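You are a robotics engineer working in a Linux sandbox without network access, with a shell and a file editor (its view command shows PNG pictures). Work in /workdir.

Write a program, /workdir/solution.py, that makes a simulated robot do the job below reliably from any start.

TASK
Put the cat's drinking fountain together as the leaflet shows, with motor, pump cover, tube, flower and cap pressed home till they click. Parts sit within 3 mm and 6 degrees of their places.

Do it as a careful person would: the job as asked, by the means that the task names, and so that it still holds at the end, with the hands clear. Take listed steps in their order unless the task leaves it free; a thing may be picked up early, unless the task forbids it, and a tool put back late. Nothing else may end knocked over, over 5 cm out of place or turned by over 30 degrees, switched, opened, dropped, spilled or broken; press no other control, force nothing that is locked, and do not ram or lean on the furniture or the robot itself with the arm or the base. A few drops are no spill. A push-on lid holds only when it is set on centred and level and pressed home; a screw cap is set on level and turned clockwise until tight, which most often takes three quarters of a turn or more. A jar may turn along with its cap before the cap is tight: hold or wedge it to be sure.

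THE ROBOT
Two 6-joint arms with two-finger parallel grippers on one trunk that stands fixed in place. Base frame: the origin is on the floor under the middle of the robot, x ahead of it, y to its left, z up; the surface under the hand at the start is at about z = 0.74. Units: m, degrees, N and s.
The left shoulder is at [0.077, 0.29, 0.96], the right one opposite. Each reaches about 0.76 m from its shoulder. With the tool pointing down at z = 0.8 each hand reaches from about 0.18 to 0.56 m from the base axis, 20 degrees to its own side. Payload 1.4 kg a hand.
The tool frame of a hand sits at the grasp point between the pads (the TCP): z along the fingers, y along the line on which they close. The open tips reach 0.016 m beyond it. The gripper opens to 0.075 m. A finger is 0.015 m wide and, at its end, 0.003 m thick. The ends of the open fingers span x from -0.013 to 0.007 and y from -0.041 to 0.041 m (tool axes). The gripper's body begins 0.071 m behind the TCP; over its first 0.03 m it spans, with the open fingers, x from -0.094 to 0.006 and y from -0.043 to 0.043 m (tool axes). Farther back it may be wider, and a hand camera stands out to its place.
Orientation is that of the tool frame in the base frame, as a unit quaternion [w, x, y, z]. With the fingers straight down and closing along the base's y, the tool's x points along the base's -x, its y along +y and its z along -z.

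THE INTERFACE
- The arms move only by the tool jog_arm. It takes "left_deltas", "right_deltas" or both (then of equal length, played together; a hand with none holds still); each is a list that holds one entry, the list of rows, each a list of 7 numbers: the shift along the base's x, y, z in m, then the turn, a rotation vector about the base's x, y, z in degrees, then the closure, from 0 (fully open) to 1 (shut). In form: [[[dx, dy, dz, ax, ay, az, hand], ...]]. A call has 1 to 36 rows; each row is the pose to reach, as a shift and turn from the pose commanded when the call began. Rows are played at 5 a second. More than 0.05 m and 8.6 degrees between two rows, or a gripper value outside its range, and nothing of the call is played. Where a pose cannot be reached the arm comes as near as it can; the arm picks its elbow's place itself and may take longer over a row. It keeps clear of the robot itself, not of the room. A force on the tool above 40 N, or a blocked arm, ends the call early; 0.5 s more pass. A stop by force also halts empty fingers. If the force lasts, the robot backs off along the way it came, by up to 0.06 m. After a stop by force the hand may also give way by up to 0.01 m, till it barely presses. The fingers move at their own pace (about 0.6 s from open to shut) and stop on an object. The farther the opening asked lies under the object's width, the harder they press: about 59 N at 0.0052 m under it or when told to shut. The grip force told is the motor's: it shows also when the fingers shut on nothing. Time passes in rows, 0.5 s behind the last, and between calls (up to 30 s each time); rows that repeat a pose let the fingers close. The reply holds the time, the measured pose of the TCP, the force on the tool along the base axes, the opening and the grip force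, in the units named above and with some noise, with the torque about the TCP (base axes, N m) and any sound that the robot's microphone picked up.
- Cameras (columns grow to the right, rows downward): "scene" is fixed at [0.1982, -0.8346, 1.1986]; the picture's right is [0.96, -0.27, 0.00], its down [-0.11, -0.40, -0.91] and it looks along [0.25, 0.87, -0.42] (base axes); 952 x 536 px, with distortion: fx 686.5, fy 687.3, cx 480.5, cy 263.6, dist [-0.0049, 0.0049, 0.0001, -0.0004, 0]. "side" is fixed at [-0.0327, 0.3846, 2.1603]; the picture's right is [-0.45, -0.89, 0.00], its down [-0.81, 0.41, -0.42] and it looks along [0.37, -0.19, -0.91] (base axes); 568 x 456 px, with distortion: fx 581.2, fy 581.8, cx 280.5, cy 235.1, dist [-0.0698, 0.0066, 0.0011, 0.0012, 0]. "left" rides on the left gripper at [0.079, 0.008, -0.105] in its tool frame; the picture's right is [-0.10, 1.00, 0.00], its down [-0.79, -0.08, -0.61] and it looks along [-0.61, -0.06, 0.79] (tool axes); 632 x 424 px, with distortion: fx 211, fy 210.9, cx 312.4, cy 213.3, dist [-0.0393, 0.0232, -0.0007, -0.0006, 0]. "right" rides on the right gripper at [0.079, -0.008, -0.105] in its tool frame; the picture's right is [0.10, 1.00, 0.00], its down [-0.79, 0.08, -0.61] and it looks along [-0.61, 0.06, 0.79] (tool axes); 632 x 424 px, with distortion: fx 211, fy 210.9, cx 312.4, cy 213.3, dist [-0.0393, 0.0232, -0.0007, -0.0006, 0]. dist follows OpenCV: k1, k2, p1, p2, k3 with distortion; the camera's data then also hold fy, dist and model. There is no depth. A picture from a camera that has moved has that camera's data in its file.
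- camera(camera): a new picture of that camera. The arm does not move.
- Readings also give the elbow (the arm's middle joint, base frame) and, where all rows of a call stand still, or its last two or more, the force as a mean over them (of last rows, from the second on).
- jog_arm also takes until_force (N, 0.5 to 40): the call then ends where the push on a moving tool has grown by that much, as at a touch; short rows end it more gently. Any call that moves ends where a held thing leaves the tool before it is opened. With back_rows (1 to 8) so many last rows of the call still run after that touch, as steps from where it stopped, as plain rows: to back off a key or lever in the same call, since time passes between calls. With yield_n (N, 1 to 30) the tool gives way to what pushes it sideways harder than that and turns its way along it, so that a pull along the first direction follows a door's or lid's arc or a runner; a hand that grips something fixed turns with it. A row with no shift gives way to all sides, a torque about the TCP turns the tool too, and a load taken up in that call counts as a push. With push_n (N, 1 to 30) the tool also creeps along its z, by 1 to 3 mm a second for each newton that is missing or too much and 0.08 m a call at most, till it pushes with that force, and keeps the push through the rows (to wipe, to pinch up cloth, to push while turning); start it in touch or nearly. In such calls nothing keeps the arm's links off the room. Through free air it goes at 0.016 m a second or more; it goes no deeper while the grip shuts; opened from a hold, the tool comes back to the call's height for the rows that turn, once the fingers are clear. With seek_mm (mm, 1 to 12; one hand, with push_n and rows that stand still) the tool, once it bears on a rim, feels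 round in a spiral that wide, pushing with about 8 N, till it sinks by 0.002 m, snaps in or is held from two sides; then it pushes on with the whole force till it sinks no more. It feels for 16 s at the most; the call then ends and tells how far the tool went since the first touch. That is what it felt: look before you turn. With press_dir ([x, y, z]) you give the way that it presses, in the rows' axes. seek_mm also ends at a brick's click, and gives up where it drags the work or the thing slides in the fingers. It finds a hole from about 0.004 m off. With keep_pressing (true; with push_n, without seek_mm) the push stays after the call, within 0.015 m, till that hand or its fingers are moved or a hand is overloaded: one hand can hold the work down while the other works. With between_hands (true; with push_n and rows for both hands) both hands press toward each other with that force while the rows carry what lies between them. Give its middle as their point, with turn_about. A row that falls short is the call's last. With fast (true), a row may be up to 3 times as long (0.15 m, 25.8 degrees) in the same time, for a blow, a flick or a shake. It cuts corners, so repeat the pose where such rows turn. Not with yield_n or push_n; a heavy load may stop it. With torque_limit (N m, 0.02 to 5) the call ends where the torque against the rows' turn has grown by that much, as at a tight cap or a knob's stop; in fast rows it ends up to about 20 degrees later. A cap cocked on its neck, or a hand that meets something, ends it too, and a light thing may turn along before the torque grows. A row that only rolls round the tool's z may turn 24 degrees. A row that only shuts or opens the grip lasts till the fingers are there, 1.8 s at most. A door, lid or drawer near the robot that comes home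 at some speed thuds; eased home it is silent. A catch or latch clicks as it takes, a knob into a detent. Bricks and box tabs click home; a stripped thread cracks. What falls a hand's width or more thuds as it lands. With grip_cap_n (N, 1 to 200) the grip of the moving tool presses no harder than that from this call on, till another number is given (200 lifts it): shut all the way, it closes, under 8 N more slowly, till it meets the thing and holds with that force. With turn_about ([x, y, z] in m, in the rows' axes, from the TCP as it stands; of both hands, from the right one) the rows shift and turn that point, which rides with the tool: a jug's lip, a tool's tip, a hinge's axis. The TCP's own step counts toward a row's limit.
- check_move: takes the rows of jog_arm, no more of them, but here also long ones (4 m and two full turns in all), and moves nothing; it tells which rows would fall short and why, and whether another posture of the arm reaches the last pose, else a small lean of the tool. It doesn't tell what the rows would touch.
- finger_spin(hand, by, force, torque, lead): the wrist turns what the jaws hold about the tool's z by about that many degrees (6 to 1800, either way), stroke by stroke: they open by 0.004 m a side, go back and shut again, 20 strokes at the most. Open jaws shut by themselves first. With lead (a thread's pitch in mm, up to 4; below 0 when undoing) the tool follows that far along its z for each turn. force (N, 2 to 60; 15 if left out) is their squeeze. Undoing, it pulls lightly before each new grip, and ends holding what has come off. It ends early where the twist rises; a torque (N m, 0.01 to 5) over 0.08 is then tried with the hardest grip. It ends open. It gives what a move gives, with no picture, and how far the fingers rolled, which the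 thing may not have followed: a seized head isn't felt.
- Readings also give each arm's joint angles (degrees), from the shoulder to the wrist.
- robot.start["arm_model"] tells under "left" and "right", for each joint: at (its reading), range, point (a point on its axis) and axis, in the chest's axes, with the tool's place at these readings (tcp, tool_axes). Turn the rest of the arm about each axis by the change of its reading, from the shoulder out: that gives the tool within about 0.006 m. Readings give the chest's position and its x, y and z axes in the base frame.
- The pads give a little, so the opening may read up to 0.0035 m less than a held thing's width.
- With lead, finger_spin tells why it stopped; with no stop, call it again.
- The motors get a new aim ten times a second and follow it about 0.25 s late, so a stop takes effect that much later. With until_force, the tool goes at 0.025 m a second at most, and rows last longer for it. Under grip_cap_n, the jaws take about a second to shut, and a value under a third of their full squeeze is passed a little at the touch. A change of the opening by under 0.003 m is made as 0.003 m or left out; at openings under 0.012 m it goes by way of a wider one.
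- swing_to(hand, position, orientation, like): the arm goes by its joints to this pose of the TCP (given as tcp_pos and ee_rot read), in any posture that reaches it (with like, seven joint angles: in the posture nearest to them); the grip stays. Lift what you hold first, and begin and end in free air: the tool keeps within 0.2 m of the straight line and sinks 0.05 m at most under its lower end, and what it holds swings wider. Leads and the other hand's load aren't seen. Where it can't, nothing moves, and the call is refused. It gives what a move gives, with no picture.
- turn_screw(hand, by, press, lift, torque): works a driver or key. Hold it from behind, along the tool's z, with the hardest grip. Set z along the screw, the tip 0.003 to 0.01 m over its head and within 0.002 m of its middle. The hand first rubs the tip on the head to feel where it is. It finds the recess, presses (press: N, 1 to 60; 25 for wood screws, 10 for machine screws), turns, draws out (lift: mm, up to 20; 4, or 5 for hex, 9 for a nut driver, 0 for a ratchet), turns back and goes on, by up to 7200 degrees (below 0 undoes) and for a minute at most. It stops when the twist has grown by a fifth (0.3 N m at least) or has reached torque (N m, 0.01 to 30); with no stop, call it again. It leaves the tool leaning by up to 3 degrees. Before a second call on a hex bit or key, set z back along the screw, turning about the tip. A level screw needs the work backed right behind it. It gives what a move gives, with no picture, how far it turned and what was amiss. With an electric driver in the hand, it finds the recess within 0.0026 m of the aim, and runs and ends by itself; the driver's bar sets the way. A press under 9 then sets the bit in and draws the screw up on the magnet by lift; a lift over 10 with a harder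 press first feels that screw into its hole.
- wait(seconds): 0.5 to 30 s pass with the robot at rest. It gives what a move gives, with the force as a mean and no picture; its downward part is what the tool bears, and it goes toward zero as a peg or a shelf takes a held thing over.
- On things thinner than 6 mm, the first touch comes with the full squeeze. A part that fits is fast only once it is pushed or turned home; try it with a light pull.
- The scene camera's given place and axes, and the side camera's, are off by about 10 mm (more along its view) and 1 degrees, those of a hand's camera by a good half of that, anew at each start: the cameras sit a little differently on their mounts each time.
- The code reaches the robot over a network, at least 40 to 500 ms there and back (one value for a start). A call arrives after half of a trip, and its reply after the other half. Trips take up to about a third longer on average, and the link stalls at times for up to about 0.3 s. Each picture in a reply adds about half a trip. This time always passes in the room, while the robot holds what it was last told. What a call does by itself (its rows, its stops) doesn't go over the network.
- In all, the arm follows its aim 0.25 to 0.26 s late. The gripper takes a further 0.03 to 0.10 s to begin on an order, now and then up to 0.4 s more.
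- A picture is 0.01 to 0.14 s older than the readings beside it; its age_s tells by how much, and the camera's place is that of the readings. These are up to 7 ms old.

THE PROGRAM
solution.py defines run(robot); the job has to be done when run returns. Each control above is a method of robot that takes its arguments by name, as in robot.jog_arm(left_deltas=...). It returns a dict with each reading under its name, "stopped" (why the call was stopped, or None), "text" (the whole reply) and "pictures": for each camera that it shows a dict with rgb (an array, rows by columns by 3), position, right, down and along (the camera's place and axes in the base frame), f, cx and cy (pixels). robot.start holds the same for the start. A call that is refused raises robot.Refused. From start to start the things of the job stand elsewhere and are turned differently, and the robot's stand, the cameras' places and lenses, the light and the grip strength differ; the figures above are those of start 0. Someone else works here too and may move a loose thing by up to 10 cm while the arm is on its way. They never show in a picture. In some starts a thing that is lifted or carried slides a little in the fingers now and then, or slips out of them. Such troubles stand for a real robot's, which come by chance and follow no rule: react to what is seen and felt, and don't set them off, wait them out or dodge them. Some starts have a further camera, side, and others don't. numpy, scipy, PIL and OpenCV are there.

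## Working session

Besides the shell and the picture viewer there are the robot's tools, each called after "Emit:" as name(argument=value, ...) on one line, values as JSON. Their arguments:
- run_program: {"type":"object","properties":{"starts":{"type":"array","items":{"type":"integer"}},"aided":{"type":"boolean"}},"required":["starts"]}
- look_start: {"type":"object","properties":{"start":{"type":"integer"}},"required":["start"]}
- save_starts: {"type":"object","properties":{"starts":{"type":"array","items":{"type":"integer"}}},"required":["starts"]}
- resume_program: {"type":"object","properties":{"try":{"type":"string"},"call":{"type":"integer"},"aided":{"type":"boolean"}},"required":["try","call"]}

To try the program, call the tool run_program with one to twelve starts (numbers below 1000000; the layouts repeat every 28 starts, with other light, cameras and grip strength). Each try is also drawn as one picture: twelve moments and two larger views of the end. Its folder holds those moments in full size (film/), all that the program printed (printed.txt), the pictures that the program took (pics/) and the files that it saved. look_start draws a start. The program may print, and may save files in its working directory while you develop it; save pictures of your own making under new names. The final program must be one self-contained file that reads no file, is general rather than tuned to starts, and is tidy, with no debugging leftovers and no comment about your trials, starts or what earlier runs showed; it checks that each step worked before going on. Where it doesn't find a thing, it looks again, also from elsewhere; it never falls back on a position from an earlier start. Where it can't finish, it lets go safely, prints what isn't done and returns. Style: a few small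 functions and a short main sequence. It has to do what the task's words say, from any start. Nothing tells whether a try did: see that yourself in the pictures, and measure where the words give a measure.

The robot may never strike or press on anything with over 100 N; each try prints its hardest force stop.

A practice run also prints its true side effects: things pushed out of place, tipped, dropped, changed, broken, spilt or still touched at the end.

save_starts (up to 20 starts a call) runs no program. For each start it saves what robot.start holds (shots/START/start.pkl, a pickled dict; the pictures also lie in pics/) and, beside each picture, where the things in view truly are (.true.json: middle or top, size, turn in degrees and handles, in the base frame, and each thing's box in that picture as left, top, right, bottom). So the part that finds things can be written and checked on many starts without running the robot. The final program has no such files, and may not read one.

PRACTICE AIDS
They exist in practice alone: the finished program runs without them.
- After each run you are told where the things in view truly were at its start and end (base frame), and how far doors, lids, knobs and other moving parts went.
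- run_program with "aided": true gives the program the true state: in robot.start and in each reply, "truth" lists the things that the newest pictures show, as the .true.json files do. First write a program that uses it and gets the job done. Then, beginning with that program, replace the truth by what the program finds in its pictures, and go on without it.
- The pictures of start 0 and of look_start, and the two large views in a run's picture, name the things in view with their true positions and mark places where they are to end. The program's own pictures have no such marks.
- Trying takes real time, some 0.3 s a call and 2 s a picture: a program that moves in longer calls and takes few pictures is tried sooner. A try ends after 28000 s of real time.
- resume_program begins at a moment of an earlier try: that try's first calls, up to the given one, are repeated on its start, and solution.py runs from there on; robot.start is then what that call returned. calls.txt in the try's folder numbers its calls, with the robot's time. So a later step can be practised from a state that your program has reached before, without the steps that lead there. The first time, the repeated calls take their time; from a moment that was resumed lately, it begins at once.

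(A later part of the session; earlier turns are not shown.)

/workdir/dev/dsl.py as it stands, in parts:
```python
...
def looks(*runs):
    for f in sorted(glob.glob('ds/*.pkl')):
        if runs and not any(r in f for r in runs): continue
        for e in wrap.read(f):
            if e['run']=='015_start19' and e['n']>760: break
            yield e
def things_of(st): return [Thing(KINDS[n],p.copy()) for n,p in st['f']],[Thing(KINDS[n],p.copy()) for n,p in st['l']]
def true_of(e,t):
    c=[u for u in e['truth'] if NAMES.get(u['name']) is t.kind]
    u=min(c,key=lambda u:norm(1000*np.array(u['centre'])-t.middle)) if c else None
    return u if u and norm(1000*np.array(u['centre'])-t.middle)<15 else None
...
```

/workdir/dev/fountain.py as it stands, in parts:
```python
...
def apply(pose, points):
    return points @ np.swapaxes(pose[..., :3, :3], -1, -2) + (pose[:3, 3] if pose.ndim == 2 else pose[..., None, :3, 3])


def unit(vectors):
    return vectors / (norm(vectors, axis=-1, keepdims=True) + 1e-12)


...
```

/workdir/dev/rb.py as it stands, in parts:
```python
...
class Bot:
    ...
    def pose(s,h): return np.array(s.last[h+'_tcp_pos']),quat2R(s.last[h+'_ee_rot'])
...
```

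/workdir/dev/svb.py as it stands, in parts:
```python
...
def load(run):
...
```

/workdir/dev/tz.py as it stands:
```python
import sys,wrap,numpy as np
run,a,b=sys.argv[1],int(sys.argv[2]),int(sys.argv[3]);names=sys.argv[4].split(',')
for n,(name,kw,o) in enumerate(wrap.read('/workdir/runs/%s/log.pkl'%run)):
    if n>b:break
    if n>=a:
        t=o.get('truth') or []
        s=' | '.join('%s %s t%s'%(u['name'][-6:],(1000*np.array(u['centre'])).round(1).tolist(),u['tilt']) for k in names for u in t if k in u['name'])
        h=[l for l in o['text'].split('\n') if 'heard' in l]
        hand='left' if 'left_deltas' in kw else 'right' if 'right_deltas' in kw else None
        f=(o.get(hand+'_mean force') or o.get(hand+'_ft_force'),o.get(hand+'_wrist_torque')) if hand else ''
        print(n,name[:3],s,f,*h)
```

```bash
cd /workdir/dev; (python mkds.py 024_start4 024_start54 >/dev/null 2>&1); cat > g1.py <<'E'
from dsl import *
R=[]
for e in looks():
    if e['held'] is None or e['where'][0]!='enter':continue
    f,l=things_of(e['post']);h=l[e['held']];h.pose=e['post']['tool']@e['post']['grip'];k=h.kind
    foot=h.pose[2,3]-740
    if foot>k.mouth+3 or (k is not DISH and k is not HOLDER and foot>max(k.mouth,20)+3):continue
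    u=true_of(e,h);b=true_of(e,f[0])
    if not u or not b:continue
    seat=min((apply(f[0].pose,np.array([x,y,0.])) for x,y in k.seats),key=lambda s:norm(s[:2]-h.pose[:2,3]))
    o=e['other'];eye=apply(o['post'],o['mount'][:3,3]) if o else apply(e['post']['tool'],e['mount'][:3,3])
    s=unit((eye-h.middle)*[1,1,0]);c=np.cross([0,0,1],s);tan=(eye-h.middle)[2]/norm((eye-h.middle)[:2])
    d=1000*(np.array(u['centre'])-b['centre'])-(h.middle-f[0].middle);off=h.middle-seat
    R.append(dict(run=e['run'],n=e['n'],k=k.name,foot=foot,tfoot=foot+d[2],ft=1000*u['foot_top_z'][0]-740,s=off@s,c=off@c,ds=d@s,dc=d@c,dz=d[2],tan=tan,tilt=np.degrees(np.arccos(min(1,h.pose[2,2]))),tt=u['tilt']))
pickle.dump(R,open('g1.pkl','wb'))
E
python g1.py; cat > g2.py <<'E'
import pickle,sys
R=pickle.load(open('g1.pkl','rb'))
for k in sys.argv[1:]:
    print(k)
    for r in R:
        if r['k']==k and r['run']>'021':print('%-12s %4d foot %5.1f eq %5.1f true %5.1f | off %4.1f %4.1f | err s %4.1f c %4.1f z %4.1f tan %.1f tilt %.0f/%d'%(r['run'],r['n'],r['foot'],r['foot']-r['s']*r['tan'],r['tfoot'],r['s'],r['c'],r['ds'],r['dc'],r['dz'],r['tan'],r['tilt'],r['tt']))
E
python g2.py cap flower cartridge
```

```text
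cap
021_start12  1109 foot 137.3 eq 137.7 true 137.0 | off -0.7  1.4 | err s  0.6 c -1.0 z -0.3 tan 0.6 tilt 0/1
021_start8    976 foot 137.3 eq 136.7 true 137.9 | off  0.8  1.2 | err s -1.6 c -1.6 z  0.6 tan 0.7 tilt 0/1
022_start10  1033 foot 138.8 eq 138.4 true 138.1 | off  0.7  0.9 | err s -0.8 c -0.9 z -0.7 tan 0.7 tilt 0/3
022_start3    958 foot 137.1 eq 138.3 true 138.5 | off -1.8 -1.2 | err s  1.7 c  1.2 z  1.4 tan 0.7 tilt 1/2
022_start5    924 foot 136.6 eq 138.4 true 138.3 | off -1.7  0.3 | err s  1.4 c -0.3 z  1.7 tan 1.0 tilt 1/1
024_start29  1182 foot 141.6 eq 142.9 true 145.7 | off -1.6  1.1 | err s  4.4 c -0.4 z  4.1 tan 0.8 tilt 1/1
024_start29  1193 foot 140.5 eq 142.5 true 144.7 | off -2.3  1.6 | err s  5.1 c -0.9 z  4.2 tan 0.8 tilt 1/2
024_start37  1942 foot 139.2 eq 139.9 true 139.3 | off -0.9 -0.4 | err s  0.8 c  0.5 z  0.1 tan 0.8 tilt 1/1
024_start4    974 foot 138.2 eq 136.6 true 138.1 | off  2.2  0.6 | err s -2.1 c -0.3 z -0.1 tan 0.7 tilt 0/1
024_start42   966 foot 137.0 eq 138.7 true 138.7 | off -1.7 -1.0 | err s  1.9 c -0.3 z  1.7 tan 1.0 tilt 1/1
024_start49  1312 foot 135.9 eq 136.6 true 136.8 | off -1.0  1.9 | err s  0.8 c -1.6 z  0.9 tan 0.8 tilt 0/1
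024_start54  1155 foot 138.8 eq 139.2 true 139.2 | off -0.5 -0.1 | err s  0.9 c -0.9 z  0.4 tan 0.7 tilt 1/2
flower
021_start12  1060 foot 120.7 eq 121.6 true 120.3 | off -1.0 -0.3 | err s  0.9 c  0.5 z -0.3 tan 0.9 tilt 0/1
021_start4    849 foot 127.7 eq 127.3 true 130.1 | off  0.5  1.1 | err s  1.5 c  0.5 z  2.4 tan 0.8 tilt 2/1
021_start4    878 foot 117.7 eq 119.0 true 119.1 | off -1.6  1.1 | err s  0.9 c -0.2 z  1.4 tan 0.8 tilt 1/1
021_start8    901 foot 125.0 eq 125.1 true 126.3 | off -0.2  1.2 | err s -0.5 c -1.8 z  1.3 tan 0.8 tilt 1/5
021_start8    914 foot 118.0 eq 118.0 true 119.3 | off -0.0  1.1 | err s -0.6 c -1.7 z  1.3 tan 0.7 tilt 0/3
022_start10   946 foot 118.1 eq 118.6 true 118.6 | off -0.6  1.0 | err s -0.4 c -1.6 z  0.5 tan 0.8 tilt 0/0
022_start3    907 foot 120.0 eq 119.7 true 119.9 | off  0.4 -1.0 | err s -1.2 c  0.3 z -0.1 tan 0.7 tilt 1/2
022_start5    844 foot 118.3 eq 118.7 true 119.7 | off -0.5 -1.0 | err s  0.5 c  0.6 z  1.4 tan 1.0 tilt 1/0
024_start29  1118 foot 117.7 eq 118.5 true 119.2 | off -0.8  0.6 | err s  0.7 c -0.4 z  1.4 tan 0.9 tilt 1/1
024_start37  1833 foot 120.0 eq 121.2 true 120.8 | off -1.5 -0.8 | err s  1.6 c  0.8 z  0.8 tan 0.8 tilt 1/1
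024_start4    920 foot 117.2 eq 117.0 true 118.5 | off  0.3  0.9 | err s -0.3 c -0.7 z  1.3 tan 0.8 tilt 1/0
024_start42   871 foot 124.1 eq 127.7 true 125.6 | off -5.4  1.1 | err s  1.4 c -1.5 z  1.5 tan 0.7 tilt 1/17
024_start42   880 foot 124.2 eq 125.4 true 123.8 | off -1.8  1.0 | err s -0.7 c -1.5 z -0.4 tan 0.7 tilt 8/13
024_start42   896 foot 119.8 eq 119.7 true 119.7 | off  0.1  0.8 | err s -1.1 c -1.5 z -0.1 tan 0.6 tilt 3/2
024_start49  1208 foot 130.4 eq 131.8 true 130.2 | off -2.0 -0.1 | err s -1.7 c -2.5 z -0.2 tan 0.7 tilt 2/2
024_start49  1225 foot 124.9 eq 128.9 true 125.2 | off -6.3  1.9 | err s  3.0 c -1.2 z  0.3 tan 0.6 tilt 0/17
024_start49  1234 foot 124.1 eq 127.3 true 124.2 | off -5.1  1.7 | err s  2.7 c -1.5 z  0.0 tan 0.6 tilt 0/14
024_start49  1241 foot 123.0 eq 125.5 true 123.2 | off -4.0  2.0 | err s  1.6 c -1.7 z  0.1 tan 0.6 tilt 0/12
024_start49  1249 foot 120.4 eq 120.4 true 120.3 | off -0.0  2.0 | err s -1.0 c -1.3 z -0.1 tan 0.6 tilt 7/7
024_start54  1069 foot 119.8 eq 120.0 true 119.5 | off -0.3 -0.3 | err s  0.7 c -0.9 z -0.2 tan 0.8 tilt 1/1
cartridge
021_start12   284 foot  10.7 eq  10.4 true  10.1 | off  0.2 -0.3 | err s -1.3 c -0.2 z -0.6 tan 1.1 tilt 0/1
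021_start4    477 foot   7.4 eq   8.7 true   8.3 | off -1.1 -0.4 | err s  1.1 c -0.3 z  0.9 tan 1.1 tilt 1/1
021_start8    350 foot   7.9 eq   9.3 true   7.5 | off -1.6  0.0 | err s  0.4 c  0.3 z -0.4 tan 0.8 tilt 1/0
022_start10   429 foot  10.3 eq   9.6 true   8.3 | off  1.0  0.2 | err s -1.8 c  1.0 z -2.0 tan 0.7 tilt 1/1
022_start3    521 foot   8.1 eq   7.5 true   7.8 | off  0.6  0.1 | err s -1.1 c -0.7 z -0.3 tan 1.0 tilt 0/1
022_start4    401 foot  11.6 eq  11.2 true  11.5 | off  0.3  0.2 | err s -0.5 c -0.3 z -0.1 tan 1.2 tilt 0/1
022_start5    412 foot   8.9 eq   8.6 true   9.1 | off  0.2  0.6 | err s -0.9 c -0.0 z  0.2 tan 1.3 tilt 1/0
024_start29   511 foot  16.3 eq  16.7 true  16.7 | off -0.4  1.4 | err s  1.3 c  0.6 z  0.5 tan 1.1 tilt 1/1
024_start29   527 foot  11.6 eq  14.4 true  11.7 | off -2.5  1.1 | err s  2.2 c -0.2 z  0.1 tan 1.1 tilt 1/2
024_start29   558 foot  18.5 eq  15.4 true  16.6 | off  2.8  1.0 | err s -1.0 c  0.2 z -1.8 tan 1.1 tilt 1/1
024_start29   579 foot  11.4 eq  15.2 true  11.6 | off -3.4  1.0 | err s  1.3 c  0.6 z  0.2 tan 1.1 tilt 1/1
024_start29   641 foot  15.7 eq  16.3 true  16.7 | off -0.5  3.1 | err s  0.8 c  0.1 z  0.9 tan 1.1 tilt 0/1
024_start29   656 foot  10.8 eq  12.6 true  11.7 | off -1.7  0.5 | err s  0.8 c  0.7 z  0.9 tan 1.1 tilt 1/1
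024_start37   451 foot   8.1 eq   8.0 true   8.3 | off  0.1  0.8 | err s -0.8 c  0.2 z  0.2 tan 1.0 tilt 1/0
024_start4    484 foot   9.2 eq   9.2 true   8.5 | off  0.0 -0.1 | err s -1.1 c -0.1 z -0.7 tan 1.0 tilt 0/0
024_start42   396 foot   8.7 eq   7.6 true   7.5 | off  1.1  0.8 | err s -2.0 c  0.3 z -1.2 tan 1.0 tilt 0/0
024_start44   391 foot   9.4 eq   8.2 true   7.8 | off  1.2  0.1 | err s -2.7 c -0.1 z -1.6 tan 1.0 tilt 1/1
024_start49   485 foot  17.3 eq  17.2 true  16.4 | off  0.1 -1.8 | err s -2.7 c  0.1 z -0.9 tan 0.5 tilt 1/3
024_start49   510 foot  17.1 eq  17.9 true  16.4 | off -1.9 -1.3 | err s -3.7 c  0.6 z -0.7 tan 0.4 tilt 1/7
024_start49   537 foot  16.5 eq  15.4 true  15.4 | off  2.4 -1.0 | err s -4.0 c  0.3 z -1.1 tan 0.4 tilt 1/7
024_start49   548 foot  16.8 eq  17.1 true  16.4 | off -0.8  0.2 | err s -3.7 c  0.2 z -0.4 tan 0.4 tilt 1/7
024_start49   564 foot  17.3 eq  17.5 true  16.4 | off -0.4 -2.5 | err s -4.2 c  0.8 z -0.9 tan 0.4 tilt 1/7
024_start49   578 foot  17.2 eq  18.8 true  16.4 | off -3.8 -1.1 | err s -3.8 c  0.5 z -0.7 tan 0.4 tilt 1/6
024_start49   594 foot  15.8 eq  14.4 true  15.4 | off  3.2 -0.2 | err s -3.7 c  0.4 z -0.4 tan 0.4 tilt 1/6
024_start49   613 foot  16.8 eq  16.9 true  16.4 | off -0.3 -0.4 | err s -4.2 c  0.7 z -0.3 tan 0.4 tilt 1/6
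024_start49   658 foot  17.0 eq  16.6 true  16.5 | off  0.8 -0.7 | err s -4.3 c -0.0 z -0.6 tan 0.5 tilt 2/9
024_start49   670 foot  17.3 eq  18.4 true  16.5 | off -2.1  0.1 | err s -4.3 c  0.4 z -0.8 tan 0.5 tilt 1/8
024_start49   684 foot  16.8 eq  15.9 true  16.5 | off  1.7 -1.0 | err s -4.1 c  0.2 z -0.4 tan 0.5 tilt 1/8
024_start49   710 foot  16.9 eq  16.9 true  16.5 | off  0.1  0.1 | err s -3.5 c  0.2 z -0.4 tan 0.5 tilt 1/8
024_start49   720 foot  17.1 eq  16.9 true  16.5 | off  0.3 -0.7 | err s -3.7 c  0.1 z -0.6 tan 0.5 tilt 1/7
024_start49   758 foot  17.1 eq  20.5 true  16.5 | off -8.4 -1.5 | err s -2.1 c  0.1 z -0.6 tan 0.4 tilt 2/0
024_start49   778 foot   8.5 eq   8.5 true   8.5 | off -0.1 -1.5 | err s -1.4 c  0.5 z  0.0 tan 0.4 tilt 2/3
024_start54   456 foot  17.4 eq  16.9 true  16.3 | off  0.6 -0.5 | err s -1.5 c -0.3 z -1.1 tan 1.0 tilt 0/2
024_start54   473 foot  16.8 eq  18.3 true  16.4 | off -1.6 -0.9 | err s -1.1 c -0.5 z -0.4 tan 1.0 tilt 1/2
024_start54   502 foot  16.5 eq  16.2 true  15.5 | off  0.3 -0.4 | err s -1.2 c -0.5 z -1.0 tan 0.9 tilt 6/5
024_start54   549 foot  17.5 eq  17.0 true  16.4 | off  0.4  1.6 | err s -1.8 c -0.6 z -1.1 tan 1.0 tilt 0/1
024_start54   562 foot   9.2 eq   7.3 true   8.4 | off  1.9 -0.9 | err s -1.8 c  0.3 z -0.8 tan 1.0 tilt 1/1
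024_start55   328 foot  10.9 eq  10.4 true  11.4 | off  0.4 -0.3 | err s -1.2 c  0.5 z  0.6 tan 1.0 tilt 1/2
```

```bash
cd /workdir/dev; ./q 024_start29 642 684 130 | cut -c1-125 | grep -v "^#6[45][0-9] r steer"; python tz.py 024_start29 657 683 cartr | cut -c1-110
```

```text
#642 r enter [484.8 -73.9 806.1] L[0.8 1. -2.] F -0.7 w 26.5 e[-0.1 -1.4 0.4] f17.2/17 t0.5/1
#646 @r [0.2 -0.4 -0.8 -0.1 0. -0.] h1.00 e[0.6 -1.5 0.9] f17.7/19 t0.8/1 basi 282/80 hold 255/59
#648 @r [0.2 -0.3 -0.4 0.1 0.1 -0.] h1.00 e[-0.3 -1.1 1.6] f18.0/19 t0.6/1 basi 289/79 hold 257/63
#648 SINK right 8 13
#649 r sink [482.4 -72.4 803.1] L[0.5 1.8 -2.7] F -0.1 w 26.5 e[0.1 -1.6 1.6] f14.0/16 t0.6/1
#650 r sink [482.5 -73. 801.3] L[0.4 2.4 -4.] F 4.0 w 26.5 e[0.1 -0.9 2.4] f12.2/15 t0.6/1
#651 r sink [482.5 -73.4 800.4] L[0.4 2.8 -5.7] F 6.7 w 26.5 e[-0. -0.6 2.3] f11.3/14 t0.5/1
#652 r sink [482.3 -73. 799.5] L[0.6 2.4 -7.3] F 7.0 w 26.5 e[0.3 -1. 3.2] f10.4/14 t0.6/1
#653 r sink [482.5 -72.1 797.7] L[0.4 1.5 -8.] F 7.2 w 26.5 e[1.1 -0.9 3.] f8.6/12 t0.6/1
#654 r sink [482.1 -72. 797.] L[0.8 1.4 -9.8] F 13.1 w 26.5 e[1.5 -0.9 3.7] f7.9/12 t0.7/1
#655 r unload [482.6 -72.1 798.5] L[0.3 1.5 -4.] F 1.7 w 26.5 e[0.9 -0.8 2.2] f9.4/12 t0.5/1
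#656 @r [0.1 -0.1 1.1 0. 0. -0.] h1.00 e[0.7 -0.7 0.9] f10.8/12 t0.5/1 basi 282/73 hold 183/62
#656 RELEASE right 38
#657 r set_fingers [482.9 -72.6 799.1] L[0.2 1.9 -3.5] F 0.8 w 37.4 e[0.6 -0.3 1.4] f10.3/12 t0.5/1
#658 r release [483.3 -72.2 818.8] L[-0.3 1.5 -1.2] F -1.1 w 37.4 
#659 @r [-0.4 0.1 -1. 0.1 0.1 0.] basi 434/71 hold 244/66
#659 PRESS_ON cartridge[482. -70.2 769.]
#660 r travel [479.7 -71.3 907.3] L[0.9 1.6 -1.8] F 0.5 w 37.4 
#661 r set_fingers [479.9 -71.5 907.9] L[-0.2 0.2 -0.6] F -0.4 w 17.5 
#662 @r [-1.7 -1.1 0.5 0.6 -0.3 0.1] basi 859/78 hold 646/66 dish 100/53
#663 r steer [480.3 -73.6 841.3] L[0.5 -0.4 -4.] F 0.6 w 17.5 
#664 @r [-0.6 -0.1 0.1 0.8 -0.7 0.2] basi 683/69 hold 452/62
#665 r steer [481.5 -75.6 812.] L[-0.2 0.8 -3.1] F 4.4 w 17.5 
#666 r steer [481.2 -74.7 812.] L[-0.5 1.1 -2.2] F 0.9 w 17.5 
#667 @r [1.4 -0.1 -0.1 0.4 -0.1 0.] basi 527/69
#668 r steer [482. -73.4 812.6] L[-2.2 0.5 -1.7] F 1.6 w 17.5 
#669 r steer [481.1 -73.8 812.7] L[-2.9 0.2 -1.4] F 0.4 w 17.5 
#670 @r [-0.7 -0.9 -0.4 0.3 -0.5 -0.1] basi 575/70 hold 281/63
#671 r set_fingers [479.3 -75.2 812.2] L[-1.8 0.7 -1.2] F 0.4 w 9.4 
#671 PRESS right 1 22
#672 r press [479.1 -75.2 811.5] L[-1.6 0.7 -3.1] F 4.3 w 9.4 
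#673 r press [479.1 -75.8 810.8] L[-3. 0.6 -4.9] F 7.2 w 9.4 
#674 r press [478.3 -75.5 810.] L[-3. -0.1 -6.6] F 9.4 w 9.4 
#675 r press [475.5 -77.3 808.1] L[-0.8 1.3 -7.1] F 9.7 w 9.4 
#676 r press [473.9 -78. 806.5] L[1. 2.1 -8.] F 11.3 w 9.4 
#677 r press [473.9 -78.1 806.1] L[0.8 2.1 -10.1] F 15.3 w 9.4 
#678 r press [473.7 -78.2 805.6] L[0.2 1.8 -12.1] F 19.6 w 9.4 
#679 r press [473.3 -78.2 804.8] L[-0.3 1.3 -13.8] F 23.1 w 9.4 
#680 r unload [475.2 -77.5 807.8] L[1.2 2.4 -4.] F 3.0 w 9.4 
#681 r press_on [477.6 -76.3 813.] L[-1.2 1.2 -1.2] F -0.6 w 9.4 
#682 r set_fingers [478. -75.7 814.6] L[-1.6 0.6 -2.8] F -0.2 w 18.3 
#683 r press_on [477. -75.6 822.1] L[-0.6 0.5 1.1] F -1.0 w 18.3 
#683 seated cartridge off [-2. -1. 1.4] ([0.747, 0.794], 8, 103.0) -89.0 check 42/0.81 2.6 [0.5 0.8 3. -0.6 0. 0.] due 0
#683 NEXT_MOVE float[458.1 -405.3 748.9] None
#683 plan right lean 20 r 408 joints [-15. 37. 108. 14. 90. 4.] to [-50. 0. 8.] True
#683 PICK right float[458.1 -405.3 748.9] [-3.6 1. 25.1]
#684 r travel [454.3 -404.7 813.6] L[-0.4 0.9 -0.4] F -0.1 w 18.3 
657 jog tridge [485.0, -73.0, 773.0] t1 ([0.13, 0.0, 0.79], [0.02, 0.01, 0.01])
658 jog tridge [485.0, -73.0, 773.0] t1 ([0.02, 0.04, -1.1], [0.02, -0.01, -0.01])
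659 cam tridge [485.0, -73.0, 773.0] t1 
660 jog tridge [485.0, -73.0, 773.0] t1 ([2.94, 1.14, 0.48], [0.03, -0.01, 0.03])
661 jog tridge [485.0, -73.0, 773.0] t1 ([-1.13, -0.59, -0.44], [-0.04, -0.01, 0.01])
662 cam tridge [485.0, -73.0, 773.0] t1 
663 jog tridge [485.0, -73.0, 773.0] t1 ([0.18, 0.07, 0.63], [0.0, 0.0, -0.02])
664 cam tridge [485.0, -73.0, 773.0] t1 
665 jog tridge [485.0, -73.0, 773.0] t1 ([1.32, 0.93, 4.41], [-0.01, 0.03, -0.01])
666 jog tridge [485.0, -73.0, 773.0] t1 ([-2.86, -2.08, 0.9], [0.0, -0.02, 0.01])
667 cam tridge [485.0, -73.0, 773.0] t1 
668 jog tridge [485.0, -73.0, 773.0] t1 ([2.87, 1.13, 1.6], [-0.03, 0.01, -0.01])
669 jog tridge [485.0, -73.0, 773.0] t1 ([3.76, 1.9, 0.42], [-0.03, -0.01, 0.03])
670 cam tridge [485.0, -73.0, 773.0] t1 
671 jog tridge [485.0, -73.0, 773.0] t1 ([2.11, 0.81, 0.4], [-0.03, 0.01, 0.01])
672 jog tridge [485.0, -73.0, 773.0] t1 ([1.1, 0.01, 4.26], [-0.01, 0.0, 0.02])
673 jog tridge [485.0, -73.0, 773.0] t1 ([2.53, 1.24, 7.24], [-0.05, -0.01, 0.03])
674 jog tridge [485.0, -73.0, 773.0] t1 ([1.96, 0.81, 9.41], [-0.04, 0.02, 0.03])
675 jog tridge [483.0, -74.0, 771.0] t6 ([1.09, 0.1, 9.73], [-0.01, 0.03, -0.02])
676 jog tridge [482.0, -75.0, 771.0] t8 ([-1.02, -1.14, 11.26], [-0.02, 0.03, -0.01])
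677 jog tridge [482.0, -75.0, 771.0] t8 ([-0.91, -1.4, 15.33], [-0.05, 0.03, 0.03])
678 jog tridge [482.0, -75.0, 771.0] t8 ([0.52, -0.62, 19.65], [-0.03, 0.07, 0.02])
679 jog tridge [482.0, -75.0, 771.0] t8 ([0.33, -0.91, 23.13], [-0.06, 0.14, 0.02])
680 jog tridge [482.0, -75.0, 771.0] t8 ([-3.87, -2.42, 2.95], [-0.03, -0.03, 0.0])
681 jog tridge [482.0, -75.0, 771.0] t8 ([-0.89, -0.51, -0.6], [-0.02, -0.04, -0.02])
682 jog tridge [482.0, -75.0, 771.0] t8 ([-1.75, -1.06, -0.16], [-0.02, 0.02, -0.05])
683 jog tridge [482.0, -75.0, 771.0] t8 ([0.47, -0.59, -1.04], [-0.04, -0.04, 0.01])
```

```bash
cd /workdir/dev; python tz.py 024_start55 318 362 cartr | cut -c1-110 | grep -v cam; ./q 024_start55 331 348 100
```

```text
318 jog tridge [500.0, 249.0, 781.0] t2 ([2.28, 0.23, -0.29], [0.0, 0.0, -0.04])
319 jog tridge [502.0, 249.0, 783.0] t2 ([-2.69, -0.04, -0.02], [-0.02, -0.05, 0.0])
320 jog tridge [501.0, 249.0, 781.0] t2 ([0.51, -0.15, -0.42], [-0.01, -0.05, 0.05])
322 jog tridge [501.0, 248.0, 777.0] t2 ([-0.11, 0.21, 0.62], [-0.05, 0.02, 0.0])
323 jog tridge [501.0, 248.0, 776.0] t2 ([0.61, 0.28, 6.17], [0.0, 0.07, -0.04])
324 jog tridge [501.0, 248.0, 775.0] t2 ([-0.26, 0.2, 7.07], [0.0, 0.06, -0.01])
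325 jog tridge [501.0, 248.0, 773.0] t2 ([-0.41, 0.47, 9.09], [0.03, 0.05, -0.04])
326 jog tridge [501.0, 248.0, 773.0] t2 ([0.32, 0.82, 13.17], [0.01, 0.1, -0.02])
327 jog tridge [501.0, 248.0, 773.0] t2 ([-3.84, 0.21, -0.77], [-0.02, -0.01, 0.02])
329 jog tridge [501.0, 248.0, 773.0] t2 ([-2.11, 0.0, 0.22], [-0.02, -0.02, -0.02])
330 jog tridge [501.0, 248.0, 773.0] t2 ([-0.67, 0.24, -0.42], [-0.01, -0.02, 0.02])
332 jog tridge [501.0, 248.0, 773.0] t2 ([2.02, -0.05, 0.32], [-0.01, 0.02, -0.01])
333 jog tridge [501.0, 248.0, 773.0] t2 ([-0.91, 0.09, -0.36], [0.01, 0.02, -0.01])
335 jog tridge [501.0, 248.0, 773.0] t2 ([-0.39, -0.36, 0.65], [0.01, 0.03, -0.02])
336 jog tridge [501.0, 248.0, 773.0] t2 ([3.1, -0.35, -0.02], [0.04, 0.02, -0.01])
338 jog tridge [501.0, 248.0, 773.0] t2 ([1.59, -0.55, -0.12], [-0.02, 0.03, -0.01])
340 jog tridge [501.0, 248.0, 773.0] t2 ([-1.68, 0.47, 0.88], [0.01, 0.0, -0.02])
341 jog tridge [501.0, 248.0, 773.0] t2 ([0.19, -0.29, 0.22], [-0.03, -0.04, -0.03])
343 jog tridge [501.0, 248.0, 773.0] t2 ([2.49, -0.61, -0.21], [-0.04, 0.03, -0.02])
345 jog tridge [501.0, 248.0, 773.0] t2 ([-2.52, 0.11, -0.95], [0.01, 0.01, 0.02])
347 jog tridge [501.0, 248.0, 773.0] t2 ([0.73, -0.29, -0.17], [-0.02, 0.0, -0.01])
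348 jog tridge [501.0, 248.0, 773.0] t2 ([-1.52, 0.29, 0.48], [0.02, 0.0, 0.02])
349 jog tridge [501.0, 248.0, 773.0] t2 ([-1.3, 0.19, 1.83], [-0.02, -0.01, -0.01])
350 jog tridge [501.0, 248.0, 773.0] t2 ([-0.99, 0.03, 5.39], [-0.03, 0.01, 0.01])
351 jog tridge [501.0, 248.0, 772.0] t2 ([0.96, -0.68, 9.0], [-0.03, 0.06, -0.02])
352 jog tridge [499.0, 248.0, 771.0] t4 ([-0.25, 0.29, 10.67], [-0.04, 0.05, 0.0])
353 jog tridge [499.0, 248.0, 771.0] t5 ([-1.4, 0.3, 12.29], [-0.02, 0.05, -0.03])
354 jog tridge [499.0, 248.0, 770.0] t5 ([0.09, -0.08, 14.08], [-0.06, 0.09, 0.0])
355 jog tridge [499.0, 248.0, 770.0] t5 ([1.12, -0.3, 17.98], [-0.05, 0.08, -0.03])
356 jog tridge [499.0, 248.0, 770.0] t5 ([1.11, -0.34, 21.43], [-0.03, 0.15, 0.02])
357 jog tridge [499.0, 248.0, 770.0] t4 ([1.22, -0.23, 23.72], [-0.03, 0.17, -0.01])
358 jog tridge [499.0, 248.0, 770.0] t4 ([0.1, -0.16, 7.36], [-0.02, 0.09, 0.01])
359 jog tridge [499.0, 248.0, 770.0] t4 ([-0.94, 0.35, 1.94], [0.02, 0.0, 0.0])
360 jog tridge [499.0, 248.0, 770.0] t4 ([-0.13, 0.03, -0.91], [0.01, 0.01, 0.01])
361 jog tridge [499.0, 248.0, 770.0] t4 ([0.19, 0.01, -0.78], [0.0, -0.05, -0.06])
362 jog tridge [499.0, 248.0, 770.0] t4 ([-0.13, 0.18, -0.98], [0.0, 0.01, 0.0])
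#331 @l [0.2 0.9 0.8 -0.2 -0.1 -0.] basi 470/76
#331 PRESS_ON cartridge[498.5 247.7 768.2]
#332 l travel [496.6 248.4 906.5] L[1.5 1. 0.4] F 0.3 w 38.4 
#333 l set_fingers [496.4 248.5 907.] L[0.2 -0.1 -0.5] F -0.4 w 18.4 
#334 @l [-0.8 -1.3 -1.5 -0.2 -0.1 -0.] basi 864/70
#335 l steer [500.8 248. 838.9] L[-1.4 0.3 -2.6] F 0.7 w 18.4 
#336 l steer [497.8 247.8 835.] L[-0. 0.9 -0.6] F -0.0 w 18.4 
#337 @l [0.5 -1.3 -0.5 -0.1 0.1 0.] basi 713/58
#338 l steer [497.7 249.8 836.] L[0.6 0.2 0.6] F -0.1 w 18.4 
#339 @l [-0.3 -0.1 0.7 -0.3 0.2 -0.] basi 769/68
#340 l steer [500.5 248.3 815.] L[-0.6 0.6 -2.2] F 0.9 w 18.4 
#341 l steer [499.5 249.3 811.8] L[-0.9 0.1 -1.7] F 0.2 w 18.4 
#342 @l [0.5 -0.6 -0.4 -0.1 -0. 0.] basi 616/70
#343 l steer [498.4 249.4 810.3] L[-1. 0.1 0.4] F -0.2 w 18.4 
#344 @l [-0.7 -0.2 0.3 -0.2 -0. -0.] basi 585/73 cap 12/58
#345 l steer [498.8 248.6 812.9] L[-0.7 -0.2 0.] F -0.9 w 18.4 
#346 @l [0.7 0.4 0.1 0. -0. -0.] basi 613/69
#347 l set_fingers [498.7 249.9 812.6] L[0.1 -1.2 0.5] F -0.2 w 10.4 
#347 PRESS left 1 22
#348 l press [499.1 250.1 812.] L[-0.3 -1.4 -1.4] F 0.5 w 10.4 
```

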